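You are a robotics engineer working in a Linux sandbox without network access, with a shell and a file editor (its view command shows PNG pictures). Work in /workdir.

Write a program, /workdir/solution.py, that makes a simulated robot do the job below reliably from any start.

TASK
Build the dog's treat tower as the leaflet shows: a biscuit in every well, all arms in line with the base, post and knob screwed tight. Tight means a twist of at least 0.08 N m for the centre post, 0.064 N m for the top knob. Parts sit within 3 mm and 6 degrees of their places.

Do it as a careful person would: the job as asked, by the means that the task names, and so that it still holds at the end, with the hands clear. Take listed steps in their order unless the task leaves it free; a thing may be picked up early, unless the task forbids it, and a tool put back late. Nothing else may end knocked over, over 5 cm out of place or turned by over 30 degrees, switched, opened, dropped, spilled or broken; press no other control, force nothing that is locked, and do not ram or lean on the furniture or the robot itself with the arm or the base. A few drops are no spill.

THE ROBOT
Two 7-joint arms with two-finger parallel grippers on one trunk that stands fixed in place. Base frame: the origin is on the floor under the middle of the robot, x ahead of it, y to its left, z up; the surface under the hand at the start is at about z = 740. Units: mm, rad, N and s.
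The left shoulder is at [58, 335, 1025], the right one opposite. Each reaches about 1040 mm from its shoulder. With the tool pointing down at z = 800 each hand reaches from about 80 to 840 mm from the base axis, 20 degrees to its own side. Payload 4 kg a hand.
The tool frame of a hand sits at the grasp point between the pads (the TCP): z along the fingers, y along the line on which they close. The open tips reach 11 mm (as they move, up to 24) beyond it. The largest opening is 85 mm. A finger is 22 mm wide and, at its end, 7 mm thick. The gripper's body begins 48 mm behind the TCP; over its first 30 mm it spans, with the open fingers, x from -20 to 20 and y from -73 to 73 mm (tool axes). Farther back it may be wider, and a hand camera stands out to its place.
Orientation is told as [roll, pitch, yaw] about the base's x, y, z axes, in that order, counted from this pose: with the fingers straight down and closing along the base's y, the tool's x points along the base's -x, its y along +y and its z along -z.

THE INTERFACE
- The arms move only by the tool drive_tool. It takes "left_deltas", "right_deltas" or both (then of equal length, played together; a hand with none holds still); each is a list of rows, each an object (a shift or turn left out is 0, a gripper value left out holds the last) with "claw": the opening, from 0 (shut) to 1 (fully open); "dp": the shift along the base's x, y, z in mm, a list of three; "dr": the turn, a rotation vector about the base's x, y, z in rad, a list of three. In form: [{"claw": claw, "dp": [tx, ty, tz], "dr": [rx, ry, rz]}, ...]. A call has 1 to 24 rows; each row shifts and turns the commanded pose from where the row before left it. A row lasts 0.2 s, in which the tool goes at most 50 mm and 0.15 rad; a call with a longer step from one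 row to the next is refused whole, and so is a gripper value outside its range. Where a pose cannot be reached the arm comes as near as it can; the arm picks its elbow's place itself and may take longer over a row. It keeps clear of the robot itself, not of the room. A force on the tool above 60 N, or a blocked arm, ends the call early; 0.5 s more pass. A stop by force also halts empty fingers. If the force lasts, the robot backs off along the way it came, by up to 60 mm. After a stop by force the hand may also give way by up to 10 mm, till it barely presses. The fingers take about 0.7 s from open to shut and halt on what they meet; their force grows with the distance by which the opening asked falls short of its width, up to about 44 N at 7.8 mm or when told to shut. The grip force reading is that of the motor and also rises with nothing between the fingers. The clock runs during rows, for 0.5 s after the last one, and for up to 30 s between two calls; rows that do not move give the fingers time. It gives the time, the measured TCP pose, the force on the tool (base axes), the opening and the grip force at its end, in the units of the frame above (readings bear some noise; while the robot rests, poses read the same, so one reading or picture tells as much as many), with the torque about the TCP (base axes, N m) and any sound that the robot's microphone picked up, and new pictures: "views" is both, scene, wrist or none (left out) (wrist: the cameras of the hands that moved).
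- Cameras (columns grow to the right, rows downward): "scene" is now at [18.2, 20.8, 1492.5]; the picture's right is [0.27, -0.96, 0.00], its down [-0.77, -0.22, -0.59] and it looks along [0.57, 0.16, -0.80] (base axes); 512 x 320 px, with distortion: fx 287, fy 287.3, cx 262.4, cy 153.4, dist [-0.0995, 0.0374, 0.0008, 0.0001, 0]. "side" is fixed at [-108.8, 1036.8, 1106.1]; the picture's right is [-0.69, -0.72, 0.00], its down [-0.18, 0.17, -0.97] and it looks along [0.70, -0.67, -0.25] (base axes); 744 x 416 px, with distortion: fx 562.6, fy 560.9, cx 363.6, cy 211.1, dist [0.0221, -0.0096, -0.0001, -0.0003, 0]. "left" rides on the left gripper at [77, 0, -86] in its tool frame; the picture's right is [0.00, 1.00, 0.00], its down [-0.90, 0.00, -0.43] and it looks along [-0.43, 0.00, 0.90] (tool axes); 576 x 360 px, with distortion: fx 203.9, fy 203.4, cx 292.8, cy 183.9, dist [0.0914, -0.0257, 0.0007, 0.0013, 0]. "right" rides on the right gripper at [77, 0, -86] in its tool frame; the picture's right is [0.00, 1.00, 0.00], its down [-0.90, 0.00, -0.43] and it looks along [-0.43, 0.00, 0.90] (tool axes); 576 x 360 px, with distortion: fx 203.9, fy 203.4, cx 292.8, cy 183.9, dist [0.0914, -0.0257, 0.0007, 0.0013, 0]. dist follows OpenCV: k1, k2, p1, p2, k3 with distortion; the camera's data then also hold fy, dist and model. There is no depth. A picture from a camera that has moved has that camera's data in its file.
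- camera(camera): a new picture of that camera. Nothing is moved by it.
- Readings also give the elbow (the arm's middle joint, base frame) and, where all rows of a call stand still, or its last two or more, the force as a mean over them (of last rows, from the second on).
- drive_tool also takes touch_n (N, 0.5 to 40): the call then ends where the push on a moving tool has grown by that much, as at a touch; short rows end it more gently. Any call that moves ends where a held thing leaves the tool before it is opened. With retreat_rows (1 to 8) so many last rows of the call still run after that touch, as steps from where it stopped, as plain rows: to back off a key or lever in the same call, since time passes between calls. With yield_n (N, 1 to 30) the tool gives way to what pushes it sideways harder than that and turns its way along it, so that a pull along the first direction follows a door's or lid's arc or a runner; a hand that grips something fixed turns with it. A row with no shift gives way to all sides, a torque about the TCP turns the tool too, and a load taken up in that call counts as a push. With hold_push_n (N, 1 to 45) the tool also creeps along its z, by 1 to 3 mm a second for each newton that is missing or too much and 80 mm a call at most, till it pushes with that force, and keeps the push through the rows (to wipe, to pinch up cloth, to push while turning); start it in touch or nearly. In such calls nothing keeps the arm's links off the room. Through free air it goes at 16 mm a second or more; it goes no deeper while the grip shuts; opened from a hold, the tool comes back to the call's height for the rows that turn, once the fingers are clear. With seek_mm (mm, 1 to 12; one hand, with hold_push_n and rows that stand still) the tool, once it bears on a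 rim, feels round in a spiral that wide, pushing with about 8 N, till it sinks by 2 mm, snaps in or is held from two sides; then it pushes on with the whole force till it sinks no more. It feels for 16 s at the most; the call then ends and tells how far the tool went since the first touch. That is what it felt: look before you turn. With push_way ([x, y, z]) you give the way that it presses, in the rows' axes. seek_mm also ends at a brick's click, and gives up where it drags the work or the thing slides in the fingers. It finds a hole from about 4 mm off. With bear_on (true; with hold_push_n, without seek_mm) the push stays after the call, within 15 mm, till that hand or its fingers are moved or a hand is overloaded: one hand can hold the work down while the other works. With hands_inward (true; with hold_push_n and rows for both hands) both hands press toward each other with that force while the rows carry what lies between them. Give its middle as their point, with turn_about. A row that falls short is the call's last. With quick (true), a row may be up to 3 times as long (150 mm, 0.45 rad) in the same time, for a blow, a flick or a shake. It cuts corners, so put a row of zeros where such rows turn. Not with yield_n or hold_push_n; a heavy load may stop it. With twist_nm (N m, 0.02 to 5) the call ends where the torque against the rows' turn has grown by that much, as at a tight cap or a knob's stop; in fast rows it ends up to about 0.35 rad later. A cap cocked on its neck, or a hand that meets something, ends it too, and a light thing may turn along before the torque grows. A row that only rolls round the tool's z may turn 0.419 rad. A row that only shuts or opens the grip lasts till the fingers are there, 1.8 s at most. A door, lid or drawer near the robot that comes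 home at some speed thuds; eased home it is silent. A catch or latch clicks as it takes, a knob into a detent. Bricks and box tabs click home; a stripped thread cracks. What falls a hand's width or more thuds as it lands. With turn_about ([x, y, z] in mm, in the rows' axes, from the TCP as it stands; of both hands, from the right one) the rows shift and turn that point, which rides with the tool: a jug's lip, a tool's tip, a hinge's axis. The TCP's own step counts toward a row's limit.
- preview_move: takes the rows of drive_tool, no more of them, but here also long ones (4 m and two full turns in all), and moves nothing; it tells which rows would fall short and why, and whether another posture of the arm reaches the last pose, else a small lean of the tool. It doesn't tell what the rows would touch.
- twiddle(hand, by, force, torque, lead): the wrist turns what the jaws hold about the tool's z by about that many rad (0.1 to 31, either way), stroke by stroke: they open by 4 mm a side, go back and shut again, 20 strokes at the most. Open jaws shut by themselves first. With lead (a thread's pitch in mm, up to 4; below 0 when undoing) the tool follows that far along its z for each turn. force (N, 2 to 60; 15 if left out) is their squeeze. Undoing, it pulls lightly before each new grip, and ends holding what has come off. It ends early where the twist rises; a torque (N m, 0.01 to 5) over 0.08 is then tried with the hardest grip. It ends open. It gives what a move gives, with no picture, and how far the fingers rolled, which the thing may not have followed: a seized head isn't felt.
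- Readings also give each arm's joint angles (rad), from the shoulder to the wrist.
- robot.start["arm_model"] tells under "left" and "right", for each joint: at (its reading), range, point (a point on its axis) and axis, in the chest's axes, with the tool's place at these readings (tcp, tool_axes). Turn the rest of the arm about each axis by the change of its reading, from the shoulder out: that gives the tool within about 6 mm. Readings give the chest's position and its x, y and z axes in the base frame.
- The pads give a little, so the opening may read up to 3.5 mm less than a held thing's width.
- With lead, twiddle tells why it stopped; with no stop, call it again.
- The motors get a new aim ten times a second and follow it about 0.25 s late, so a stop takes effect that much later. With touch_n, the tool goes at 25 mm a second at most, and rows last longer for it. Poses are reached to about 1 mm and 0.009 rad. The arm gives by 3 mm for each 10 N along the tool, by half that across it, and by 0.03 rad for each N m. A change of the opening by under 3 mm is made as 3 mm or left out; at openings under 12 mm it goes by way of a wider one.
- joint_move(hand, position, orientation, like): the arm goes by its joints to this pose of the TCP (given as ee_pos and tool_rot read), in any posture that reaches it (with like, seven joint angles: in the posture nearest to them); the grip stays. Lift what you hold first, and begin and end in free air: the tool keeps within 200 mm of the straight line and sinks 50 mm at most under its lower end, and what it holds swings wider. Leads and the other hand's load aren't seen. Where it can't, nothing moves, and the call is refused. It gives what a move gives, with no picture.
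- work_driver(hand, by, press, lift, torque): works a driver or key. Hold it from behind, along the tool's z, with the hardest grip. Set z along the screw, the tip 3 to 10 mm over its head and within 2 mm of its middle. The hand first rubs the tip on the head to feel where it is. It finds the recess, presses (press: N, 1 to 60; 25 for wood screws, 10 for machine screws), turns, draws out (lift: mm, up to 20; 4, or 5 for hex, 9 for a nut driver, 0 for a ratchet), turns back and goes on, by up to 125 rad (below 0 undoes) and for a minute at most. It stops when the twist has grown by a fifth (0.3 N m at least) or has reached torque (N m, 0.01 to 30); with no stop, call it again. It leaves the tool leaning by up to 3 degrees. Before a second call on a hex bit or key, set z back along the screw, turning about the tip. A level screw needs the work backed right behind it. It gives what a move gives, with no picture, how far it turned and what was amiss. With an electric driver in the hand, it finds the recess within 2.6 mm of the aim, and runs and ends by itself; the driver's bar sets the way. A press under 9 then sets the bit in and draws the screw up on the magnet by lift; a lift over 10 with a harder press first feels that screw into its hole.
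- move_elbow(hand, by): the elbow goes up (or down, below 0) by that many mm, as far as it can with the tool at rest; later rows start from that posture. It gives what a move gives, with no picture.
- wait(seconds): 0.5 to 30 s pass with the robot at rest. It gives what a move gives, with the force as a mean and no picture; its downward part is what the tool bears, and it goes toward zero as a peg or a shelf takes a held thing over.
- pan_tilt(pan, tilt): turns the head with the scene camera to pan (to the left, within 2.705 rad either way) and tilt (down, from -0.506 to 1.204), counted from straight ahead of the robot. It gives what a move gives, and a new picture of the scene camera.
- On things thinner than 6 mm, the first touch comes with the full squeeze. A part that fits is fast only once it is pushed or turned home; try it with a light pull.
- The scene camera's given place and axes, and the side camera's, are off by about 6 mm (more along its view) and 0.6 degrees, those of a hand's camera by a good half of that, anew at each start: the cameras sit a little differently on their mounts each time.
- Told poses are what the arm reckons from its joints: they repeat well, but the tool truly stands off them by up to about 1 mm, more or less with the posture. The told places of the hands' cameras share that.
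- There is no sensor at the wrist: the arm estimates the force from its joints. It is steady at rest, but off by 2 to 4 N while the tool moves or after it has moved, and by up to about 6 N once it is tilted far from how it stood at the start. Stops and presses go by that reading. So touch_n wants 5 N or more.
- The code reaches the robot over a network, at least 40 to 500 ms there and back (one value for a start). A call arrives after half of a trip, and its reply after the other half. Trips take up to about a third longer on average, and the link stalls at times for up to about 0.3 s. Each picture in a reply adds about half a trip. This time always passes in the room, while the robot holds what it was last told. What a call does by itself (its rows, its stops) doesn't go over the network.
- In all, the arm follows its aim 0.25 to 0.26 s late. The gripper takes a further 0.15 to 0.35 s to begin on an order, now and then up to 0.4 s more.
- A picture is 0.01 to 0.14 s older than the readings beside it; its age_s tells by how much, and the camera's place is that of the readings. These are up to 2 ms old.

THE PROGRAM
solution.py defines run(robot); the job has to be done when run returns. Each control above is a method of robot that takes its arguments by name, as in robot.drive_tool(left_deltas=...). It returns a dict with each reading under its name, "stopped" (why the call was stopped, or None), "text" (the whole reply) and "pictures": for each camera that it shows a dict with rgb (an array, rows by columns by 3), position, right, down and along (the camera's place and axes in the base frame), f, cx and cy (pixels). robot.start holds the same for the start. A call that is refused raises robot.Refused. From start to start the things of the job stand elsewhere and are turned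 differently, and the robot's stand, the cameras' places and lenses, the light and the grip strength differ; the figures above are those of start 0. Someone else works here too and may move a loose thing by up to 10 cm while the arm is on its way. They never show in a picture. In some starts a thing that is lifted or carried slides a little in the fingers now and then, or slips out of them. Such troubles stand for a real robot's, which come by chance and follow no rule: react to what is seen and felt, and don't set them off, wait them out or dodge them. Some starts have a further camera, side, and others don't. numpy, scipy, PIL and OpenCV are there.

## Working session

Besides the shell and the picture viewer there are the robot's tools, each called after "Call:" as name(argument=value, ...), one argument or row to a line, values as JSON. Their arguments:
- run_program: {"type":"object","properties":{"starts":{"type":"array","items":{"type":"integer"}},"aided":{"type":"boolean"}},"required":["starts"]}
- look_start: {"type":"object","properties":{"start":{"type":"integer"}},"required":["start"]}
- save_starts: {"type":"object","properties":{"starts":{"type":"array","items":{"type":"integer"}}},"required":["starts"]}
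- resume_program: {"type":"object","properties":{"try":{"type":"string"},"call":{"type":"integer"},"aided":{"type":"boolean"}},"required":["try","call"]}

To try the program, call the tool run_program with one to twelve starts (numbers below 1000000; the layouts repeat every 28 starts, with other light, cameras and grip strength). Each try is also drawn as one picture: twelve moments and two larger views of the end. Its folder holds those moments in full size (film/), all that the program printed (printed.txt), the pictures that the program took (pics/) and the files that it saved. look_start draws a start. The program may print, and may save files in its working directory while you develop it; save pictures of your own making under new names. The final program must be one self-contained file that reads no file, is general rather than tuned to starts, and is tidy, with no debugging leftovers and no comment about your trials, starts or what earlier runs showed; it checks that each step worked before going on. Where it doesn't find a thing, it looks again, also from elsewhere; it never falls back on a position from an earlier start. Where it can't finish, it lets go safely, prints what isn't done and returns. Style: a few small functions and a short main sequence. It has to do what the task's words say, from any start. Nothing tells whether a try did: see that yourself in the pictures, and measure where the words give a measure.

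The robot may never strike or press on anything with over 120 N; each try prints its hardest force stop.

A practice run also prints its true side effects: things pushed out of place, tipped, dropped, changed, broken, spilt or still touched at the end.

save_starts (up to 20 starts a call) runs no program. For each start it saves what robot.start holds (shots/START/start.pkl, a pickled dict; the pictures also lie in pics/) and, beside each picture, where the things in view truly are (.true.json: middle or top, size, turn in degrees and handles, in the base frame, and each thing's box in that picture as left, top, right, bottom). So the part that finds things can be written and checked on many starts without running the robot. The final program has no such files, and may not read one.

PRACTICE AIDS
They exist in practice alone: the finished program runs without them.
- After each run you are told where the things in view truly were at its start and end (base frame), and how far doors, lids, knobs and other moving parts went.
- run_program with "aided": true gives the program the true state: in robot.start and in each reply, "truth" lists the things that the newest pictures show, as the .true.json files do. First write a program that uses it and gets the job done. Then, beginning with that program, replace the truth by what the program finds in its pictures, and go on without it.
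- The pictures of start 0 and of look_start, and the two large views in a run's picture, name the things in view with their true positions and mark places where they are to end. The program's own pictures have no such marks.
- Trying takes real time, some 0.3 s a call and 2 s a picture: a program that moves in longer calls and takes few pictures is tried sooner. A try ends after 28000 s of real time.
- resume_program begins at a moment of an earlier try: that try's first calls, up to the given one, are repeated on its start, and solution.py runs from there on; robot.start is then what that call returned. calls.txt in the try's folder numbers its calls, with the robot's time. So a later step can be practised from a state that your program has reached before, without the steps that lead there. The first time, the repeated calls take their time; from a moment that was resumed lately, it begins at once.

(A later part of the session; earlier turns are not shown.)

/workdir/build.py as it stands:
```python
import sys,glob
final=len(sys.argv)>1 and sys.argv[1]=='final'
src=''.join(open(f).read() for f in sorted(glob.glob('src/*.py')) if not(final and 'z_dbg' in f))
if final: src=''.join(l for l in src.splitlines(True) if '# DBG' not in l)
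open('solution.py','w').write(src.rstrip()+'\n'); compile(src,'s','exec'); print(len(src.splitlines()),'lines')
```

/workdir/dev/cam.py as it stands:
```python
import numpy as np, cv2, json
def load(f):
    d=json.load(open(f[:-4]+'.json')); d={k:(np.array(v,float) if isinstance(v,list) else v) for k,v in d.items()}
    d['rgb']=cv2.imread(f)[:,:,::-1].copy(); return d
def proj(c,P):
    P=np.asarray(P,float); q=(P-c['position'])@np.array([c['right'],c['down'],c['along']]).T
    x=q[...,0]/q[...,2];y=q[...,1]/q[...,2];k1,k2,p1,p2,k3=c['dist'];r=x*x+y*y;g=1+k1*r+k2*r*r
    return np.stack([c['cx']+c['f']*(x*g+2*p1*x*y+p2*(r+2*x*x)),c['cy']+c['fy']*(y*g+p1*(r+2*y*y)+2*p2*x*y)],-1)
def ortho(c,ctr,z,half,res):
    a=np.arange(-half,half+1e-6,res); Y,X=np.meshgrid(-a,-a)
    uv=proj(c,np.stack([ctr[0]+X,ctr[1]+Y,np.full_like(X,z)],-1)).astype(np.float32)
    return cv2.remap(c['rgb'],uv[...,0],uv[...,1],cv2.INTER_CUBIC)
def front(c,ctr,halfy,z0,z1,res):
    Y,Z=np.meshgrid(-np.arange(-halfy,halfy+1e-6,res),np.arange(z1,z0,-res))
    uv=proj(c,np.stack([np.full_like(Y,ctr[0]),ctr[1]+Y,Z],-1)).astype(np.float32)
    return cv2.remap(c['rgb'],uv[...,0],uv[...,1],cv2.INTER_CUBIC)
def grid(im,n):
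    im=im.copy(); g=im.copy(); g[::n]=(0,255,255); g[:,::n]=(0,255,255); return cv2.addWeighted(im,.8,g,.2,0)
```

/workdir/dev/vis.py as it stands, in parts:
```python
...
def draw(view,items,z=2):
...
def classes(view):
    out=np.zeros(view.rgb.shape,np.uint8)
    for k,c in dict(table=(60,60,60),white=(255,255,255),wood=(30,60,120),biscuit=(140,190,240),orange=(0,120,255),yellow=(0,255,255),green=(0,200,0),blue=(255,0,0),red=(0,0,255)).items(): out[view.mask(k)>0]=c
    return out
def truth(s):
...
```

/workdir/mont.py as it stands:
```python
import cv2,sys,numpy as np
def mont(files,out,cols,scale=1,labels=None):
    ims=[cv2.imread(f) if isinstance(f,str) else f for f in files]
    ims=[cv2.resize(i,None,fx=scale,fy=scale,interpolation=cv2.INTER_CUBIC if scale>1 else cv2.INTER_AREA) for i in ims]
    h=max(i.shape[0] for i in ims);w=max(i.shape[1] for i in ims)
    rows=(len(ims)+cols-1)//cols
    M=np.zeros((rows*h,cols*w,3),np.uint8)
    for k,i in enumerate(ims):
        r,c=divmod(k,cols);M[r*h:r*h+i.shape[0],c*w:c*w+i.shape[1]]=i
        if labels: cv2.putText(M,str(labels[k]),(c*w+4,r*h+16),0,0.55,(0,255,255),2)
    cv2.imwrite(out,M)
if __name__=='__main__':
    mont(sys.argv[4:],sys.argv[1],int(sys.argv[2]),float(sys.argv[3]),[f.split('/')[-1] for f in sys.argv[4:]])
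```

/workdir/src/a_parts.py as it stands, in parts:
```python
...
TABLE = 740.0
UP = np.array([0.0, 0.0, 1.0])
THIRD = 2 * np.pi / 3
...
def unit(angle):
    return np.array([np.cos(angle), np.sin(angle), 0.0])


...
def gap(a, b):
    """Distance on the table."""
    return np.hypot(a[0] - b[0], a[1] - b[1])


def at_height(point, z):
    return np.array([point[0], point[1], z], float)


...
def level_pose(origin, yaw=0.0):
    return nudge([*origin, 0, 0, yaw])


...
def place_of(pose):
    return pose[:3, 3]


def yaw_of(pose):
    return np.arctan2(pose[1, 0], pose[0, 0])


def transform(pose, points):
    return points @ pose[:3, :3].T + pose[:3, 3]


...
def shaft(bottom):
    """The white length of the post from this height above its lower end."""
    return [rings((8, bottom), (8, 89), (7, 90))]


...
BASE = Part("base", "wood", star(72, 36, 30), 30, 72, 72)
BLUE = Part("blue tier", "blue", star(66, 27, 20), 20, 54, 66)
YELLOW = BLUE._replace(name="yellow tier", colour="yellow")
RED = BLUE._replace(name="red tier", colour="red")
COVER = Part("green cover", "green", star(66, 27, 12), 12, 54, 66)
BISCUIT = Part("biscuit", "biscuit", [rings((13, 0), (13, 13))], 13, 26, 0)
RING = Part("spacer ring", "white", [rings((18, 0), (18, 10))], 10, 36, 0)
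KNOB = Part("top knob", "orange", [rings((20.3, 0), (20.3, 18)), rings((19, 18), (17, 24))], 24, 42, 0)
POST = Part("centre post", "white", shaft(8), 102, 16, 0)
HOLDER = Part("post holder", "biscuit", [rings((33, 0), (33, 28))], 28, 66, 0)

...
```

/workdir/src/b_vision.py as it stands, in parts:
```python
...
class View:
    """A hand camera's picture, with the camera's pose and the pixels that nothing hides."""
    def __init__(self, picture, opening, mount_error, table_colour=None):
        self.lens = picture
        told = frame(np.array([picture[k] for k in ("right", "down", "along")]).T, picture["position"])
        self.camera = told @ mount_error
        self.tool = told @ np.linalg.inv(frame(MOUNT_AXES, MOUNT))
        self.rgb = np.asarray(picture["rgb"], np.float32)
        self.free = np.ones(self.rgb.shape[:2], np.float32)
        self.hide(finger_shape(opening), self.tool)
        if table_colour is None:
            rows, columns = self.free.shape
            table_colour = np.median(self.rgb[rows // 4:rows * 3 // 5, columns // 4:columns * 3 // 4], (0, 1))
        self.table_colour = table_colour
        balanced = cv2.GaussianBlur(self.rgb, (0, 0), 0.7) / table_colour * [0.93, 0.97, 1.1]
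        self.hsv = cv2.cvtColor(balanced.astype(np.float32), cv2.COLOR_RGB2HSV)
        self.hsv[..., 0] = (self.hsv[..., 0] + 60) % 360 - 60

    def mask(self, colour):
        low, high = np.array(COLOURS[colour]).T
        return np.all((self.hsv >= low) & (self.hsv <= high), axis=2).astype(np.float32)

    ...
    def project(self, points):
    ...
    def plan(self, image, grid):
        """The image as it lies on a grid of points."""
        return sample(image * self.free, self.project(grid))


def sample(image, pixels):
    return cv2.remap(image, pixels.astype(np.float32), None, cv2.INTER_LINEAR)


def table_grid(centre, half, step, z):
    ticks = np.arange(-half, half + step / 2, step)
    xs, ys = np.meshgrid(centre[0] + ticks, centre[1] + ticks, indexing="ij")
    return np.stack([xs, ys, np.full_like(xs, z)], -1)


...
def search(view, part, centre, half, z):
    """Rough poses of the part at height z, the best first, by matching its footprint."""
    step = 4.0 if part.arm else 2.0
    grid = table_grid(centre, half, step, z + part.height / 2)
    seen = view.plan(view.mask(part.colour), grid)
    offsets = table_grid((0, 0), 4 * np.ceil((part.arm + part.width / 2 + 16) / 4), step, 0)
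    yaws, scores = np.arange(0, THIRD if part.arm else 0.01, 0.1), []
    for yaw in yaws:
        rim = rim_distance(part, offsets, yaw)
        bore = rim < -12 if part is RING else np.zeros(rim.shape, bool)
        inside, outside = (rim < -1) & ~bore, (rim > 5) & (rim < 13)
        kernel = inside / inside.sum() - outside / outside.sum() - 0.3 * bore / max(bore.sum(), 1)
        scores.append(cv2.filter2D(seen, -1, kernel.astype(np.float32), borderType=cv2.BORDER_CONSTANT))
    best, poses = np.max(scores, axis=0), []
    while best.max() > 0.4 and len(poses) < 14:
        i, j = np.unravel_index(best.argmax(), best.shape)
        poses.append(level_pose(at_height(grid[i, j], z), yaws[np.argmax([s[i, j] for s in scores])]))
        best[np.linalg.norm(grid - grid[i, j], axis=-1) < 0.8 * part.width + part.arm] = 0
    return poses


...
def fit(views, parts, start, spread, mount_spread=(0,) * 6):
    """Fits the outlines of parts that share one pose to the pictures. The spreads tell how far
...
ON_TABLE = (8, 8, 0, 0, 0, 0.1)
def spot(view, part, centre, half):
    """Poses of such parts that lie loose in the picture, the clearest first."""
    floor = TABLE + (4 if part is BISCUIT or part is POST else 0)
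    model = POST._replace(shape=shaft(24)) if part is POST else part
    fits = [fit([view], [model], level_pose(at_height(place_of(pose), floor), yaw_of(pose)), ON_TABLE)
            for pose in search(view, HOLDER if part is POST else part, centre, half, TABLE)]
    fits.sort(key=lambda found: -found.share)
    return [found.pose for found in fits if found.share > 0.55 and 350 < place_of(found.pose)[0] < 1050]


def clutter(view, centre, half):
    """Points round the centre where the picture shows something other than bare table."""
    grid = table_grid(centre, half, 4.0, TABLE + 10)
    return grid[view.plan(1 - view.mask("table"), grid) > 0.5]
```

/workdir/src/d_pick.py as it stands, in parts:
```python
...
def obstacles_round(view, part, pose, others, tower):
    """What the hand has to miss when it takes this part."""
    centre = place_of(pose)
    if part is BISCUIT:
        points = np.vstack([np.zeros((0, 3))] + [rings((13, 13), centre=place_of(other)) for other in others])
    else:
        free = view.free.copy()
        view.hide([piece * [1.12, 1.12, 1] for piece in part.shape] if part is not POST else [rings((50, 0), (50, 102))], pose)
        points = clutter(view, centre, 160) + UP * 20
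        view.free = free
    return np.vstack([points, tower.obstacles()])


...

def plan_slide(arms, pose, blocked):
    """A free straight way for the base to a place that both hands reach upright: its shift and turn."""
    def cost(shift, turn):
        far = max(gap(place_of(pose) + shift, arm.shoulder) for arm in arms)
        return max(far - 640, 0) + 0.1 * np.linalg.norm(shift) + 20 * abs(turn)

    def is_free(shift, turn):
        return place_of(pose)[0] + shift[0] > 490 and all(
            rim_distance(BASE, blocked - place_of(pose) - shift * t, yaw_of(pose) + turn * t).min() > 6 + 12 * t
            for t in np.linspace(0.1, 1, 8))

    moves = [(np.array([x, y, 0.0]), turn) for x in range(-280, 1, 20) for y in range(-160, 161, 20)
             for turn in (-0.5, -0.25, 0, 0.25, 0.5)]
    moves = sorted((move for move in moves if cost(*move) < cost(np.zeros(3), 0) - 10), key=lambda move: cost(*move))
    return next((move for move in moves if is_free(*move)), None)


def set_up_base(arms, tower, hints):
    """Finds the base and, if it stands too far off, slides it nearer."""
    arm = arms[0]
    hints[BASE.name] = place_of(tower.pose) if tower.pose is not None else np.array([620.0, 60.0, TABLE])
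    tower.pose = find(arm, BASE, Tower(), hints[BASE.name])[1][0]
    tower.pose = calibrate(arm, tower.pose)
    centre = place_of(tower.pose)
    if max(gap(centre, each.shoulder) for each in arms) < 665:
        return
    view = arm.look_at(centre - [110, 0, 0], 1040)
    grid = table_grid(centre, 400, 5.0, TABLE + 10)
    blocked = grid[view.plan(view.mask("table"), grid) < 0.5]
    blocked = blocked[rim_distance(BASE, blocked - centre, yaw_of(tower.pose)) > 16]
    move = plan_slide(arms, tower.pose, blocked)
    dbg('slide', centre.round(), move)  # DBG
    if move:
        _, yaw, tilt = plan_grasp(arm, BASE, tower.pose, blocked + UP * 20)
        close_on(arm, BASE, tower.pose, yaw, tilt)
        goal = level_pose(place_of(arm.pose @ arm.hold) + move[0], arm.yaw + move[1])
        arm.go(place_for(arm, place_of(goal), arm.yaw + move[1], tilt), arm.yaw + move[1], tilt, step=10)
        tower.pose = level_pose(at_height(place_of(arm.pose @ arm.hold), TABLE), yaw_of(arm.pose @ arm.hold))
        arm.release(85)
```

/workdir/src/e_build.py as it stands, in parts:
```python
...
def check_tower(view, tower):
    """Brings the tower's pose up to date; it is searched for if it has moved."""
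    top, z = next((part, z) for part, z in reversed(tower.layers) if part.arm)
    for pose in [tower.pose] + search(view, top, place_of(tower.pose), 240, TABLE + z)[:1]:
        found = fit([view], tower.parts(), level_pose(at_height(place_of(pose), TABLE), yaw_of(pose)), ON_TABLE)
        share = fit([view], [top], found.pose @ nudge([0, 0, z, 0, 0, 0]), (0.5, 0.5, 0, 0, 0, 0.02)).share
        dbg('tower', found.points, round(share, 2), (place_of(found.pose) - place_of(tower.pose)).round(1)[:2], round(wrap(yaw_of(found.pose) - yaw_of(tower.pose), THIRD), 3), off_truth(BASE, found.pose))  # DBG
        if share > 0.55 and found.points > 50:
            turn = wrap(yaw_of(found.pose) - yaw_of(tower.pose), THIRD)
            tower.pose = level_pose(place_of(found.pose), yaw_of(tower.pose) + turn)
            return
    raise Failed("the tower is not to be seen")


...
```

View /workdir/v/a.png

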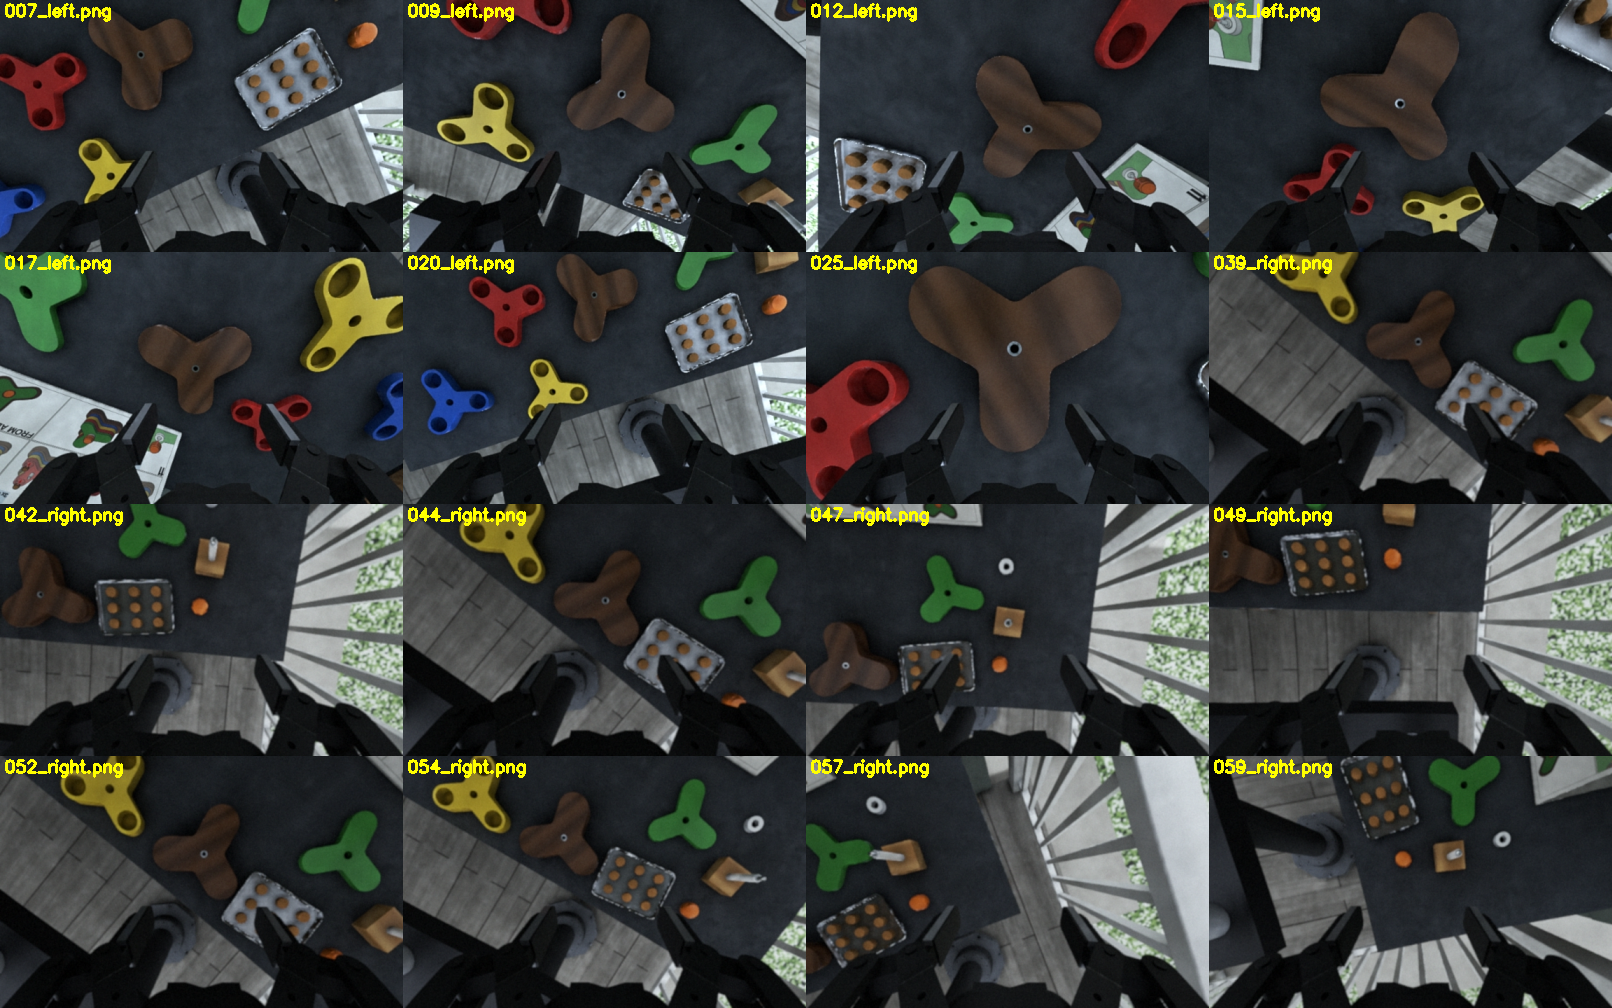

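```bash
cd /workdir && cat > dev/t3.py <<'E'
exec(open('dev/vis.py').read())
for f in ('007_left','039_right','042_right','054_right'):
    v=View(load(f'runs/013_start9/pics/{f}.png'),85,np.eye(4)); print(f,v.table_colour,len(spot(v,BASE,[565,100],240)))
E
python3 dev/t3.py
python3 - <<'E'
b=open('/workdir/src/b_vision.py').read()
b=b.replace('''        if table_colour is None:
            rows, columns = self.free.shape
            table_colour = np.median(self.rgb[rows // 4:rows * 3 // 5, columns // 4:columns * 3 // 4], (0, 1))
        self.table_colour = table_colour
        balanced = cv2.GaussianBlur(self.rgb, (0, 0), 0.7) / table_colour * [0.93, 0.97, 1.1]
        self.hsv = cv2.cvtColor(balanced.astype(np.float32), cv2.COLOR_RGB2HSV)
        self.hsv[..., 0] = (self.hsv[..., 0] + 60) % 360 - 60
''','''        self.table_colour = self.commonest_colour() if table_colour is None else table_colour
        balanced = cv2.GaussianBlur(self.rgb, (0, 0), 0.7) / self.table_colour * [0.93, 0.97, 1.1]
        self.hsv = cv2.cvtColor(balanced.astype(np.float32), cv2.COLOR_RGB2HSV)
        self.hsv[..., 0] = (self.hsv[..., 0] + 60) % 360 - 60

    def commonest_colour(self):
        """The colour of the bare table, by which the picture's white balance is set."""
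        pixels = self.project(table_grid((690, 30), 220, 6.0, TABLE))
        colours = sample(cv2.blur(self.rgb, (3, 3)), pixels)[sample(self.free, pixels) > 0.9] + 1
        tones = np.log(colours) - 0.8 * np.log(colours).mean(axis=1, keepdims=True)
        alike = cKDTree(tones).query_ball_point(tones, 0.07)
        return np.median(colours[max(alike, key=len)], axis=0)
''')
open('/workdir/src/b_vision.py','w').write(b)
E
python3 dev/t3.py; cat > dev/t4.py <<'E'
exec(open('dev/vis.py').read())
bad=0
for s in range(28):
  T=truth(s); line=''
  for cam in('left','right'):
    v=View(load(f'shots/{s}/pics/000_{cam}.png'),85,np.eye(4)); line+=f' | {(v.table_colour/v.table_colour.mean()).round(2)} {v.table_colour.mean():.0f} '
    for part in (BASE,BLUE,YELLOW,RED,COVER,RING,KNOB,POST,BISCUIT):
        ps=spot(v,part,(640,300 if cam=='left' else -250),440); c=[t for t in T if part.name in t[0]]
        ok=[p for p in ps if c and min(gap(t[1],place_of(p)) for t in c)<20]
        line+=f'{part.name[:2] if part.arm else part.name.split()[-1][:2].upper()}{len(ok)}'+(f'!{len(ps)-len(ok)}' if len(ps)>len(ok) else '')+' '
  print(s,line)
E
python3 dev/t4.py
```

```text
007_left [37. 43. 48.] 1
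039_right [46. 37. 36.] 0
042_right [38. 41. 45.] 1
054_right [45. 39. 38.] 1
007_left [36.706596 43.2092   49.851562] 1
039_right [28.309029 31.967232 35.760414] 1
042_right [28.775282 32.485245 36.30458 ] 1
054_right [29.816732 33.589195 37.5421  ] 1
0  | [0.86 0.97 1.17] 52 ba1 bl1 ye1 re1 gr1 RI0 KN0 PO0 BI9!1  | [0.88 0.97 1.15] 44 ba0 bl0 ye0 re0 gr0 RI1 KN0!1 PO1 BI9!3 
1  | [0.91 0.98 1.11] 51 ba1 bl1 ye1 re1 gr0 RI0 KN0 PO0 BI0!2  | [0.93 0.97 1.09] 52 ba1 bl0 ye0 re0 gr1 RI1 KN0!1 PO1 BI9!3 
2  | [0.91 1.   1.09] 54 ba1 bl1 ye1 re1 gr0 RI0 KN0 PO0 BI0!2  | [0.94 1.   1.07] 38 ba1 bl0 ye0 re0 gr1 RI1 KN0!1 PO1 BI9!2 
3  | [0.93 1.   1.08] 45 ba1 bl1 ye1 re1 gr0 RI0 KN0 PO0 BI0  | [0.94 1.   1.06] 59 ba1 bl0 ye0 re0 gr1 RI1 KN0!1 PO2 BI9!1 
4  | [0.92 0.99 1.09] 45 ba1 bl1 ye1 re1 gr0 RI0 KN0 PO0 BI3!1  | [0.93 0.99 1.08] 44 ba1 bl0 ye0 re0 gr1 RI1 KN0!1 PO1 BI9!2 
5  | [0.92 1.02 1.06] 40 ba1 bl1 ye1 re1 gr0 RI0 KN0 PO0 BI0  | [0.9  1.01 1.08] 41 ba1 bl0 ye1 re0 gr1 RI1 KN0!1 PO0 BI9!1 
6  | [0.91 1.   1.1 ] 43 ba1 bl1 ye1 re1 gr0 RI0 KN0 PO0 BI0  | [0.91 1.   1.09] 35 ba1 bl0 ye0 re0 gr1 RI1 KN0!1 PO1 BI9!1 
7  | [0.95 1.01 1.04] 42 ba1 bl1 ye1 re1 gr0 RI0 KN0 PO0 BI0!1  | [0.97 1.   1.02] 33 ba1 bl0 ye0 re0 gr1 RI1 KN0!1 PO1 BI9!2 
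8  | [0.98 0.99 1.03] 56 ba1 bl1 ye1 re1 gr0 RI0 KN0 PO0 BI0!1  | [0.98 0.99 1.03] 52 ba1 bl0 ye0 re0 gr1 RI1!1 KN0 PO1 BI9!2 
9  | [0.86 1.   1.14] 48 ba1 bl1 ye1 re1 gr0 RI0 KN0 PO0 BI6!2  | [0.88 1.   1.12] 32 ba0 bl0 ye0 re0 gr1 RI1 KN0!1 PO0 BI9 
10  | [1. 1. 1.] 57 ba1 bl1 ye1 re1 gr0 RI0 KN0 PO0 BI0  | [0.95 1.01 1.05] 54 ba1 bl0 ye0 re0 gr1 RI1 KN0!1 PO1 BI9!3 
11  | [0.91 1.02 1.07] 48 ba1 bl1 ye1 re0 gr1 RI0 KN0 PO0 BI8!2  | [0.91 1.   1.1 ] 45 ba1 bl0 ye0 re0 gr1 RI1 KN0!1 PO1 BI9!1 
12  | [1.   0.99 1.  ] 42 ba1 bl0 ye1 re1 gr0 RI0 KN0 PO0 BI0  | [0.98 1.   1.02] 43 ba1 bl0 ye0 re1 gr1 RI1 KN0!1 PO1 BI9!3 
13  | [1.02 1.   0.98] 46 ba1 bl1 ye1 re0 gr0 RI0 KN0 PO0 BI5!1  | [1.   1.01 1.  ] 37 ba1 bl0 ye0 re0 gr1 RI1 KN0!1 PO1 BI9!3 
14  | [0.94 1.02 1.04] 37 ba1 bl1 ye1 re1 gr0 RI0 KN0 PO0 BI2!1  | [0.99 1.01 1.  ] 38 ba1 bl0 ye0 re0 gr1 RI1 KN0!1 PO1 BI9 
15  | [1.05 0.97 0.98] 41 ba1 bl1 ye1 re1 gr1 RI0 KN0 PO0 BI6  | [0.99 1.   1.01] 42 ba1 bl0 ye0 re0 gr1 RI1 KN0!1 PO1 BI9 
16  | [0.95 1.01 1.04] 37 ba1 bl1 ye1 re0 gr0 RI0 KN0 PO0 BI4!1  | [0.96 1.01 1.02] 35 ba1 bl0 ye0 re0 gr1 RI1 KN0!1 PO1 BI9!1 
17  | [0.91 0.99 1.1 ] 52 ba1 bl1 ye1 re1 gr0 RI0 KN0 PO0 BI0!1  | [0.89 0.99 1.12] 45 ba1 bl0 ye0 re0 gr0 RI1 KN0!1 PO1 BI9!3 
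18  | [1.02 1.   0.99] 41 ba1 bl1 ye1 re1 gr0 RI0 KN0 PO0 BI0!1  | [1.01 1.   0.99] 41 ba1 bl0 ye0 re0 gr1 RI1 KN0!1 PO1 BI9!2 
19  | [1.01 1.   1.  ] 41 ba1 bl1 ye1 re1 gr0 RI0 KN0 PO0 BI9!3  | [0.99 0.99 1.02] 43 ba1 bl0 ye0 re0 gr1 RI1 KN0!1 PO1 BI9!2 
20  | [0.93 1.01 1.05] 47 ba1 bl1 ye1 re1 gr0 RI0 KN0 PO0 BI0!1  | [0.99 1.   1.02] 49 ba1 bl0 ye0 re0 gr1 RI1 KN0!1 PO1 BI9 
21  | [0.92 0.97 1.11] 35 ba1 bl1 ye1 re1 gr0 RI0 KN0 PO0 BI1  | [0.93 0.99 1.08] 38 ba1 bl0 ye0 re0 gr1 RI1 KN0!1 PO1 BI9!1 
22  | [0.95 1.01 1.04] 45 ba1 bl1 ye1 re1 gr1 RI0 KN0 PO0 BI6!1  | [0.95 1.01 1.05] 37 ba1 bl0 ye0 re0 gr1 RI1 KN0!1 PO1 BI9 
23  | [0.95 0.99 1.07] 41 ba1 bl1 ye1 re1 gr0 RI0 KN0!1 PO0 BI0!1  | [0.95 0.97 1.08] 40 ba1 bl0 ye1 re1 gr1 RI1 KN0!1 PO1 BI9!1 
24  | [0.99 1.   1.01] 37 ba1 bl1 ye1 re0 gr0 RI0 KN0 PO0 BI0  | [1.02 0.99 0.99] 35 ba1 bl0 ye0 re0 gr1 RI1 KN0!1 PO1 BI9 
25  | [0.95 0.98 1.06] 37 ba1 bl1 ye1 re1 gr0 RI0 KN0!1 PO0 BI0  | [0.9  0.98 1.12] 40 ba1 bl0 ye0 re0 gr1 RI1!1 KN0!1 PO1 BI9!2 
26  | [0.98 1.   1.02] 72 ba1 bl1 ye1 re1 gr0 RI0 KN0 PO0 BI0!3  | [0.96 1.01 1.04] 55 ba1 bl0 ye1 re0 gr1 RI1 KN0!1 PO1 BI9!1 
27  | [0.95 1.   1.04] 53 ba1 bl1 ye1 re1 gr1 RI0 KN0 PO0 BI6!3  | [0.91 1.   1.09] 46 ba1 bl0 ye0 re0 gr1 RI1 KN0!1 PO1 BI9 
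```

```bash
cd /workdir && cat > dev/t5.py <<'E'
exec(open('dev/vis.py').read())
G=[];B=[];ims=[]
for s in range(28):
  T=truth(s)
  for cam in('left','right'):
    v=View(load(f'shots/{s}/pics/000_{cam}.png'),85,np.eye(4))
    for part in (BISCUIT,RING):
      c=[t for t in T if part.name in t[0]]
      for p in spot(v,part,(640,300 if cam=='left' else -250),440):
        f=fit([v],[part],p,ON_TABLE); u=v.project(place_of(p)+UP*8); x,y=u.round().astype(int); cl=fit.last[2]
        hs=np.median(v.hsv[max(y-1,0):y+2,max(x-1,0):x+2],(0,1))
        row=[f.share,f.points,np.mean(cl),*hs]
        if min(gap(t[1],place_of(p)) for t in c)<20: G.append(row) if part is BISCUIT else 0
        else:
            B.append(row); im=cv2.copyMakeBorder(v.rgb.astype(np.uint8)[:,:,::-1],30,30,30,30,0)[y:y+60,x:x+60]; ims.append((im,f'{part.name[0]}{f.share:.2f} {np.mean(cl):.2f}'))
np.set_printoptions(suppress=True)
for A in(G,B): print(len(A),'\n',np.percentile(A,[0,5,25,50,75,95,100],axis=0).round(2))
mont([i for i,_ in ims],'v/a.png',13,2,[l for _,l in ims])
E
python3 dev/t5.py
```

```text
317 
 [[ 0.58 14.    0.66 24.22  0.57  2.73]
 [ 0.67 16.    0.77 25.    0.6   3.04]
 [ 0.79 19.    0.97 25.74  0.6   3.36]
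 [ 0.88 21.    0.98 26.37  0.61  3.59]
 [ 1.   24.    0.99 27.59  0.62  3.77]
 [ 1.   24.    0.99 29.88  0.63  4.04]
 [ 1.   24.    1.   33.77  0.66  4.47]]
71 
 [[  0.46  11.     0.41 -36.43   0.03   1.38]
 [  0.5   12.     0.5   18.9    0.46   1.62]
 [  0.58  13.5    0.58  20.3    0.49   1.83]
 [  0.62  15.     0.72  25.97   0.53   2.2 ]
 [  0.67  16.     0.76  27.24   0.59   3.31]
 [  0.71  17.     0.78  29.08   0.68   4.15]
 [  0.75  18.     0.85 219.08   0.74   4.82]]
```

View /workdir/v/a.png

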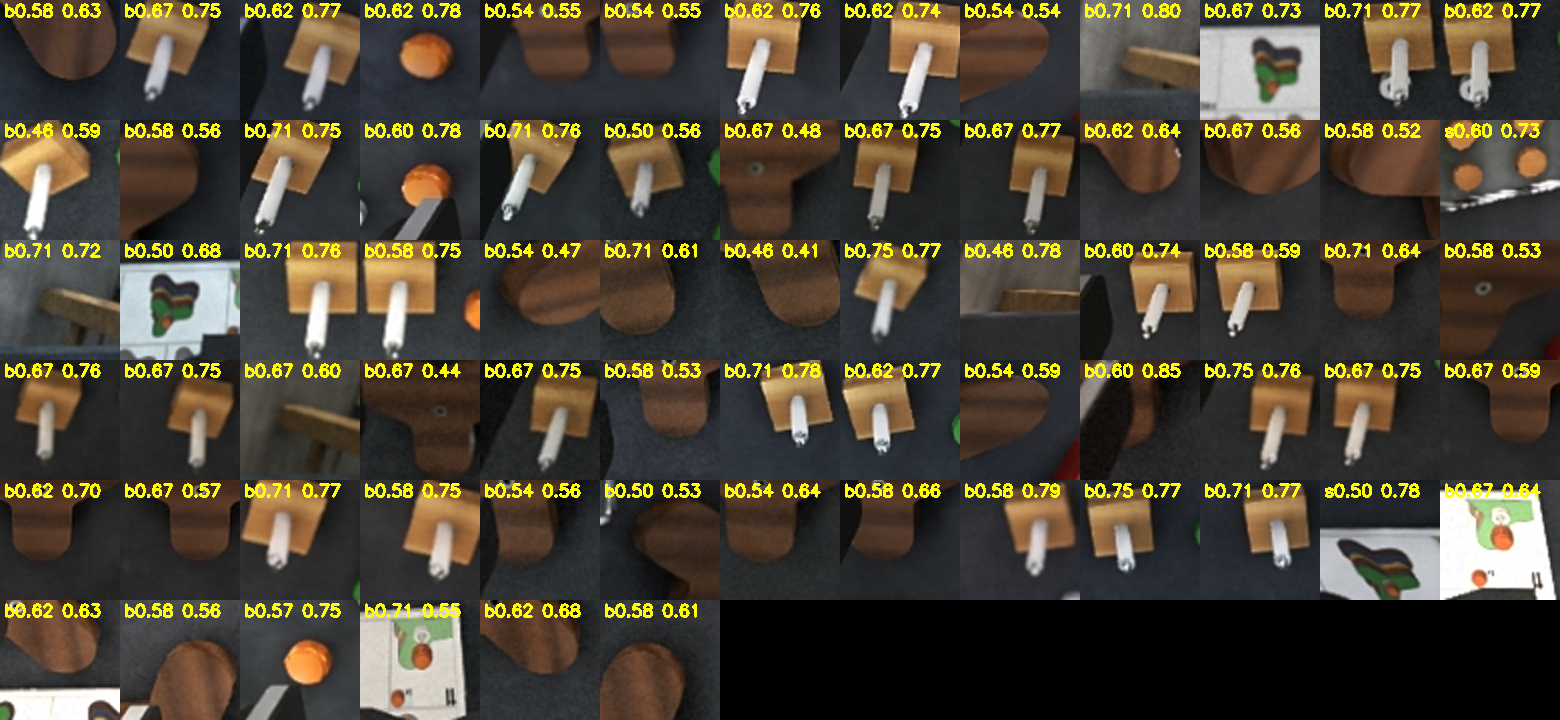

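```bash
cd /workdir && python3 - <<'E'
b=open('src/b_vision.py').read()
b=b.replace('''    """Rough poses of the part at height z, the best first, by matching its footprint."""''','''    """Scores and rough poses of the part at height z, the best first, by matching its footprint."""''')
b=b.replace('''    best, poses = np.max(scores, axis=0), []
    while best.max() > 0.4 and len(poses) < 14:
        i, j = np.unravel_index(best.argmax(), best.shape)
        poses.append(level_pose(at_height(grid[i, j], z), yaws[np.argmax([s[i, j] for s in scores])]))
        best[np.linalg.norm(grid - grid[i, j], axis=-1) < 0.8 * part.width + part.arm] = 0
    return poses
''','''    best, matches = np.max(scores, axis=0), []
    while best.max() > 0.4 and len(matches) < 14:
        i, j = np.unravel_index(best.argmax(), best.shape)
        yaw = yaws[np.argmax([score[i, j] for score in scores])]
        matches.append((best[i, j], level_pose(at_height(grid[i, j], z), yaw)))
        best[np.linalg.norm(grid - grid[i, j], axis=-1) < 0.8 * part.width + part.arm] = 0
    return matches
''')
i=b.index('    fits = [fit([view], [model]'); j=b.index('def clutter')
b=b[:i]+'''    rated = []
    for score, pose in search(view, HOLDER if part is POST else part, centre, half, TABLE):
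        found = fit([view], [model], level_pose(at_height(place_of(pose), floor), yaw_of(pose)), ON_TABLE)
        spot.log.append((score, found.share, found.pose))  # DBG
        if score + found.share > (1.45 if part is BISCUIT else 1.25) and 350 < place_of(found.pose)[0] < 1050:
            rated.append((score + found.share, found.pose))
    return [pose for _, pose in sorted(rated, key=lambda pair: -pair[0])]
spot.log = []  # DBG


'''+b[j:]
open('src/b_vision.py','w').write(b)
e=open('src/e_build.py').read()
e=e.replace("search(view, top, place_of(tower.pose), 240, TABLE + z)[:1]:","[pose for _, pose in search(view, top, place_of(tower.pose), 240, TABLE + z)[:1]]:")
open('src/e_build.py','w').write(e)
E
cat > dev/t5.py <<'E'
exec(open('dev/vis.py').read())
import collections
G=collections.defaultdict(list)
for s in range(28):
  T=truth(s)
  for cam in('right',):
    v=View(load(f'shots/{s}/pics/000_{cam}.png'),85,np.eye(4))
    for part in (BISCUIT,RING,POST,KNOB,BASE,COVER):
      c=[t for t in T if part.name in t[0]]; spot.log.clear(); spot(v,part,(640,300 if cam=='left' else -250),440)
      for k,(sc,sh,p) in enumerate(spot.log):
        ok=min(gap(t[1],place_of(p)) for t in c)<20 if c else k==0
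        G[part.name,ok].append((sc,sh,sc+sh))
for k in sorted(G): print(k,len(G[k]),*[np.percentile(np.array(G[k])[:,i],[0,10,50,90,100]).round(2) for i in range(3)])
E
python3 dev/t5.py
```

```text
('base', np.False_) 1 [0.51 0.51 0.51 0.51 0.51] [0.08 0.08 0.08 0.08 0.08] [0.59 0.59 0.59 0.59 0.59]
('base', np.True_) 26 [0.52 0.58 0.64 0.69 0.74] [0.85 0.91 0.93 0.97 1.  ] [1.38 1.5  1.58 1.65 1.66]
('biscuit', np.False_) 140 [0.54 0.59 0.68 0.77 0.91] [0.17 0.29 0.46 0.67 0.75] [0.77 0.92 1.14 1.42 1.51]
('biscuit', np.True_) 252 [0.91 0.98 1.   1.   1.  ] [0.58 0.71 0.88 1.   1.  ] [1.58 1.71 1.87 2.   2.  ]
('centre post', np.False_) 124 [0.4  0.41 0.45 0.6  0.71] [0.   0.   0.   0.21 0.46] [0.4  0.44 0.54 0.66 0.9 ]
('centre post', np.True_) 29 [0.41 0.51 0.56 0.73 0.75] [0.55 0.79 0.96 1.   1.  ] [1.28 1.38 1.51 1.6  1.72]
('green cover', np.False_) 1 [0.44 0.44 0.44 0.44 0.44] [0.18 0.18 0.18 0.18 0.18] [0.61 0.61 0.61 0.61 0.61]
('green cover', np.True_) 26 [0.45 0.57 0.64 0.72 0.77] [0.92 0.94 0.97 0.99 1.  ] [1.42 1.55 1.62 1.71 1.76]
('spacer ring', np.False_) 38 [0.4  0.4  0.43 0.49 0.54] [0.05 0.25 0.38 0.5  0.58] [0.45 0.69 0.81 0.98 1.1 ]
('spacer ring', np.True_) 28 [0.42 0.48 0.86 0.93 0.96] [0.67 0.79 1.   1.   1.  ] [1.13 1.38 1.82 1.93 1.96]
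('top knob', False) 2 [0.42 0.42 0.44 0.46 0.47] [0.24 0.26 0.31 0.36 0.38] [0.71 0.72 0.75 0.78 0.79]
('top knob', True) 27 [0.51 0.9  0.98 1.   1.  ] [0.7  0.9  0.95 1.   1.  ] [1.21 1.85 1.93 1.97 2.  ]
```

```bash
cd /workdir && python3 - <<'E'
b=open('src/b_vision.py').read()
b=b.replace("(1.45 if part is BISCUIT else 1.25)","(1.52 if part is BISCUIT else 1.15)")
open('src/b_vision.py','w').write(b)
d=open('src/d_pick.py').read()
i=d.index('def plan_slide'); j=d.index('def set_up_base')
d=d[:i]+'''def plan_slide(arms, pose, blocked):
    """A free straight way for the base to a roomy place that both hands reach upright: its shift and turn."""
    centre, tree = place_of(pose), cKDTree(blocked[:, :2])
    spine = np.array([unit(k * THIRD) * r for k in range(3) for r in np.linspace(0, BASE.arm, 5)])

    def cost(shift, turn):
        poses = [level_pose(centre + shift * t, yaw_of(pose) + turn * t) for t in np.linspace(0.1, 1, 10)]
        room = tree.query([transform(each, spine)[:, :2] for each in poses])[0].min(axis=1) - BASE.width / 2
        if shift.any() and (room.min() < 10 or centre[0] + shift[0] < 490):
            return np.inf
        far = max(gap(centre + shift, arm.shoulder) for arm in arms)
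        return max(far - 645, 0) + 2 * max(far - 695, 0) + 0.1 * np.linalg.norm(shift) + 15 * abs(turn) - 1.5 * min(room[-1], 40)

    moves = [(np.array([x, y, 0.0]), turn) for x in range(-280, 1, 20) for y in range(-160, 161, 20)
             for turn in ((-0.5, -0.25, 0, 0.25, 0.5) if x or y else (0,))]
    return min(moves, key=lambda move: cost(*move))


'''+d[j:]
d=d.replace("    if move:\n","    if move[0].any():\n")
d=d.replace('''    blocked = grid[view.plan(view.mask("table"), grid) < 0.5]''','''    blocked = grid[view.plan(view.mask("table"), grid) < 0.75]''')
open('src/d_pick.py','w').write(d)
E
python3 build.py
```

```text
826 lines
```

Call:
run_program(
  starts=[9],
  aided=true,
)

```text
start 9: the program crashed; ended at 106 s after 63 calls; force stops 0; side effects: none; picture: runs/014_start9/film.png
truly, at the start (base frame, mm): puzzle base middle [743.0, 126.0, 755.0], turned 179.0 degrees; blue tier middle [592.0, 590.0, 750.0], turned 43.0 degrees; round biscuit middle [521.0, -57.0, 750.0], turned -83.0 degrees; round biscuit middle [528.0, -113.0, 750.0], turned -66.0 degrees; round biscuit middle [535.0, -169.0, 750.0], turned -49.0 degrees; yellow tier middle [566.0, 330.0, 750.0], turned -83.0 degrees; round biscuit middle [561.0, -52.0, 750.0], turned -43.0 degrees; round biscuit middle [568.0, -108.0, 750.0], turned -26.0 degrees; round biscuit middle [574.0, -164.0, 750.0], turned -9.0 degrees; red tier middle [783.0, 343.0, 750.0], turned -174.0 degrees; round biscuit middle [600.0, -47.0, 750.0], turned -3.0 degrees; round biscuit middle [607.0, -103.0, 750.0], turned 14.0 degrees; round biscuit middle [614.0, -159.0, 750.0], turned 31.0 degrees; green cover middle [786.0, -127.0, 746.0], turned -70.0 degrees; spacer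 ring middle [846.0, -281.0, 745.0], turned 104.0 degrees; centre post middle [704.0, -295.0, 795.0], turned -96.0 degrees
truly, at the end (base frame, mm): puzzle base middle [568.0, 85.0, 755.0], turned 159.0 degrees; blue tier middle [592.0, 590.0, 750.0], turned 43.0 degrees; round biscuit middle [521.0, -57.0, 750.0], turned -83.0 degrees; round biscuit middle [528.0, -113.0, 750.0], turned -66.0 degrees; round biscuit middle [535.0, -169.0, 750.0], turned -49.0 degrees; yellow tier middle [566.0, 330.0, 750.0], turned -83.0 degrees; round biscuit middle [561.0, -52.0, 750.0], turned -43.0 degrees; round biscuit middle [568.0, -108.0, 750.0], turned -26.0 degrees; round biscuit middle [574.0, -164.0, 750.0], turned -9.0 degrees; red tier middle [783.0, 343.0, 750.0], turned -174.0 degrees; round biscuit middle [600.0, -47.0, 750.0], turned -3.0 degrees; round biscuit middle [607.0, -103.0, 750.0], turned 14.0 degrees; round biscuit middle [614.0, -159.0, 750.0], turned 31.0 degrees; green cover middle [786.0, -127.0, 746.0], turned -70.0 degrees; spacer ring middle [846.0, -281.0, 745.0], turned 104.0 degrees; centre post middle [704.0, -295.0, 795.0], turned -96.0 degrees
[14 28] calib [-2.906 4.631 0.012 0.   0.  -0.003 -3.102 0.232 -0.227 -0.011 0.003 0.002 -0.128] 0.9744160177975528 rms 0.36
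[16 33] slide [744. 145. 740.] (array([-180., -40.,  0.]), -0.5)
[16 33] grasp base [744. 145. 740.] [-0.82 2.59 0.35 67.89]
[20 37] hover base 0.96 [-0.1 -0.2 0. ] T[0.2, 0.4, 0.0] -0.7 0 -0.12
[23 42] grip 71.9 31.7 [-0.6 -0.2 0.1]
[38 71] calib [-2.004 -2.461 -0.044 0.   0.  -0.   0.571 2.789 -1.52 -0.002 0.001 0.  -0.008] 0.9563269876819709 rms 0.46
[38 71] T[1.0, 0.3, 0.0] -0.3 0
Traceback (most recent call last):
  File "solution.py", line 826, in run
    SPY=Spy(robot); main_run(SPY)
                    ~~~~~~~~^^^^^
  File "solution.py", line 795, in run
    take(right, POST, tower, hints)
    ~~~~^^^^^^^^^^^^^^^^^^^^^^^^^^^
  File "solution.py", line 621, in take
    view, poses = find(arm, part, tower, hints.get(part.name))
                  ~~~~^^^^^^^^^^^^^^^^^^^^^^^^^^^^^^^^^^^^^^^^
  File "solution.py", line 522, in find
    raise Failed(f"no {part.name} is to be seen")
<run_path>.Failed: no centre post is to be seen
```

```bash
cd /workdir && cat > dev/t6.py <<'E'
exec(open('dev/vis.py').read())
fs=sorted(glob.glob('runs/014_start9/pics/*_right.png'))[1:]; tc=View(load(fs[0]),85,np.eye(4)).table_colour; ims=[]
for f in fs[5:9]:
    v=View(load(f),85,np.eye(4),tc); spot.log.clear(); spot(v,POST,(620,-290),440); print(f[-13:],[(round(float(a),2),round(b,2),place_of(p).round()) for a,b,p in spot.log])
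    ims+= [draw(v,[(POST._replace(shape=shaft(24)),p) for _,_,p in spot.log],1),classes(v)]
mont(ims,'v/a.png',4,.8)
E
python3 dev/t6.py
```

```text
052_right.png [(0.47, np.float64(0.93), array([ 709., -295.,  744.])), (0.44, np.float64(0.08), array([590., -30., 744.])), (0.41, np.float64(0.0), array([ 560., -168.,  744.]))]
054_right.png [(0.42, np.float64(0.06), array([594., -29., 744.]))]
056_right.png []
059_right.png [(0.7, np.float64(0.0), array([ 688., -294.,  744.])), (0.44, np.float64(0.09), array([553., -32., 744.])), (0.44, np.float64(0.0), array([560.,  46., 744.])), (0.44, np.float64(0.11), array([ 595., -177.,  744.])), (0.42, np.float64(0.0), array([634., 122., 744.])), (0.41, np.float64(0.0), array([ 552., -112.,  744.]))]
```

View /workdir/v/a.png

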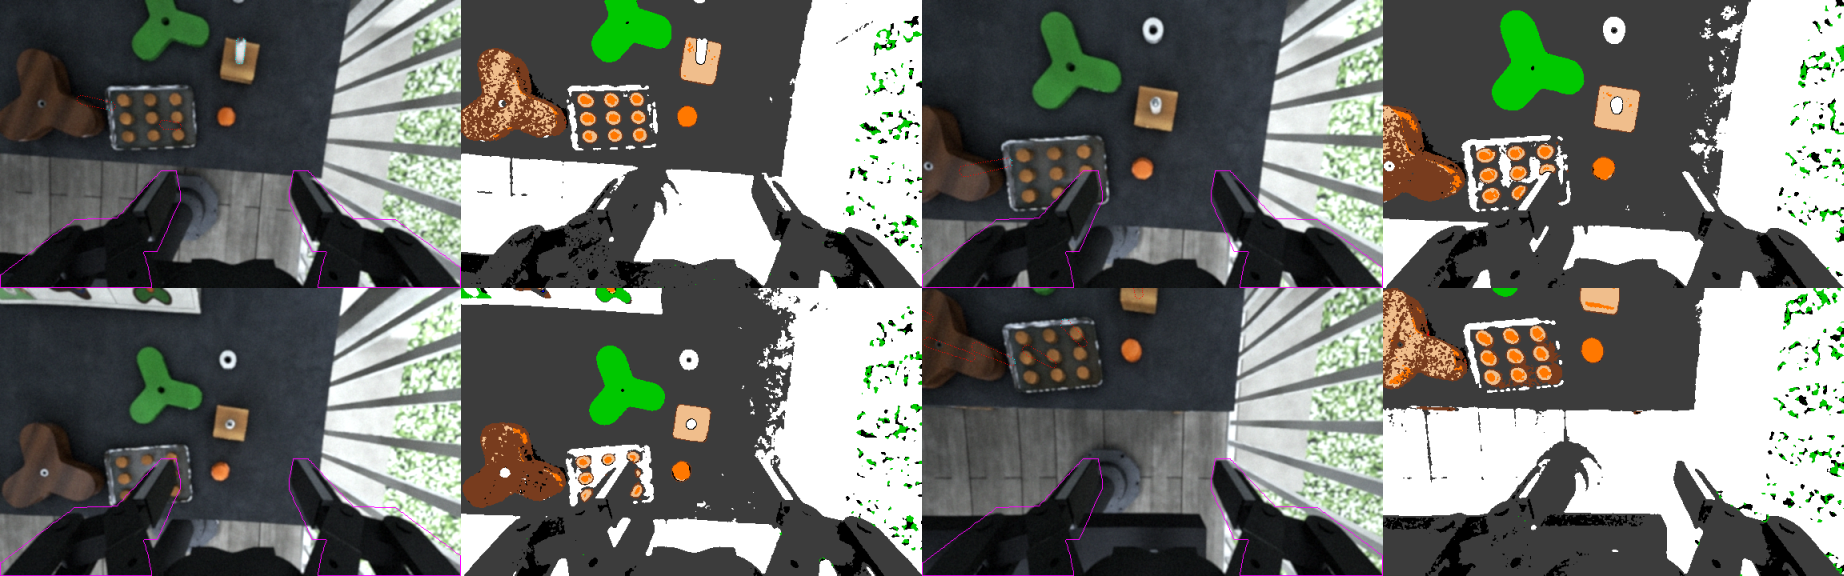

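```bash
cd /workdir && cat > dev/t6.py <<'E'
exec(open('dev/vis.py').read())
from cam import grid
fs=sorted(glob.glob('runs/014_start9/pics/*_right.png'))[1:]; tc=View(load(fs[0]),85,np.eye(4)).table_colour; ims=[]
for f in fs[5:8]:
    v=View(load(f),85,np.eye(4),tc); print(place_of(v.camera),v.rgb.shape,v.lens['f'])
    g=table_grid((704,-295),60,.5,768); ims+=[grid(sample(v.rgb,v.project(g)).astype(np.uint8)[:,:,::-1].copy(),20)]
mont(ims,'v/a.png',4,1.5)
E
python3 dev/t6.py
```

```text
[ 556.4 -296.3 1136.5] (360, 576, 3) 203.9
[ 666.1 -298.9 1076.8] (360, 576, 3) 203.9
[ 716.9 -303.6 1136.9] (360, 576, 3) 203.9
```

View /workdir/v/a.png

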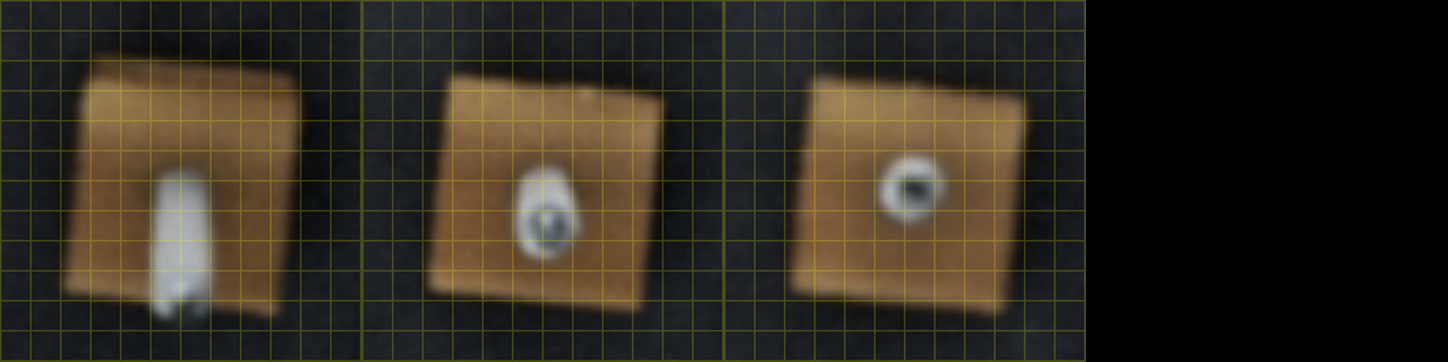

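```bash
cd /workdir && sed -i 's/\[rings((33, 0), (33, 28))\], 28, 66, 0)/[rings((42, 0), (42, 28))], 28, 84, 0)/' src/a_parts.py && sed -i 's/rings((50, 0), (50, 102))/rings((54, -4), (54, 102))/' src/d_pick.py && python3 dev/t5.py | grep post; python3 build.py; cat runs/014_start9/calls.txt | sed -n '44,53p' | cut -c1-150
```

```text
('centre post', np.False_) 49 [0.41 0.44 0.51 0.61 0.69] [0.   0.   0.   0.03 0.2 ] [0.41 0.45 0.53 0.62 0.78]
('centre post', np.True_) 28 [0.51 0.58 0.65 0.68 0.74] [0.6  0.78 0.96 1.   1.  ] [1.27 1.39 1.61 1.68 1.7 ]
826 lines
44 79.1 s drive_tool
45 79.2 s camera
46 81.5 s drive_tool
47 81.6 s camera
48 84.7 s drive_tool
49 84.8 s camera
50 87.5 s drive_tool
51 87.7 s camera
52 90.5 s drive_tool
53 90.6 s camera
```

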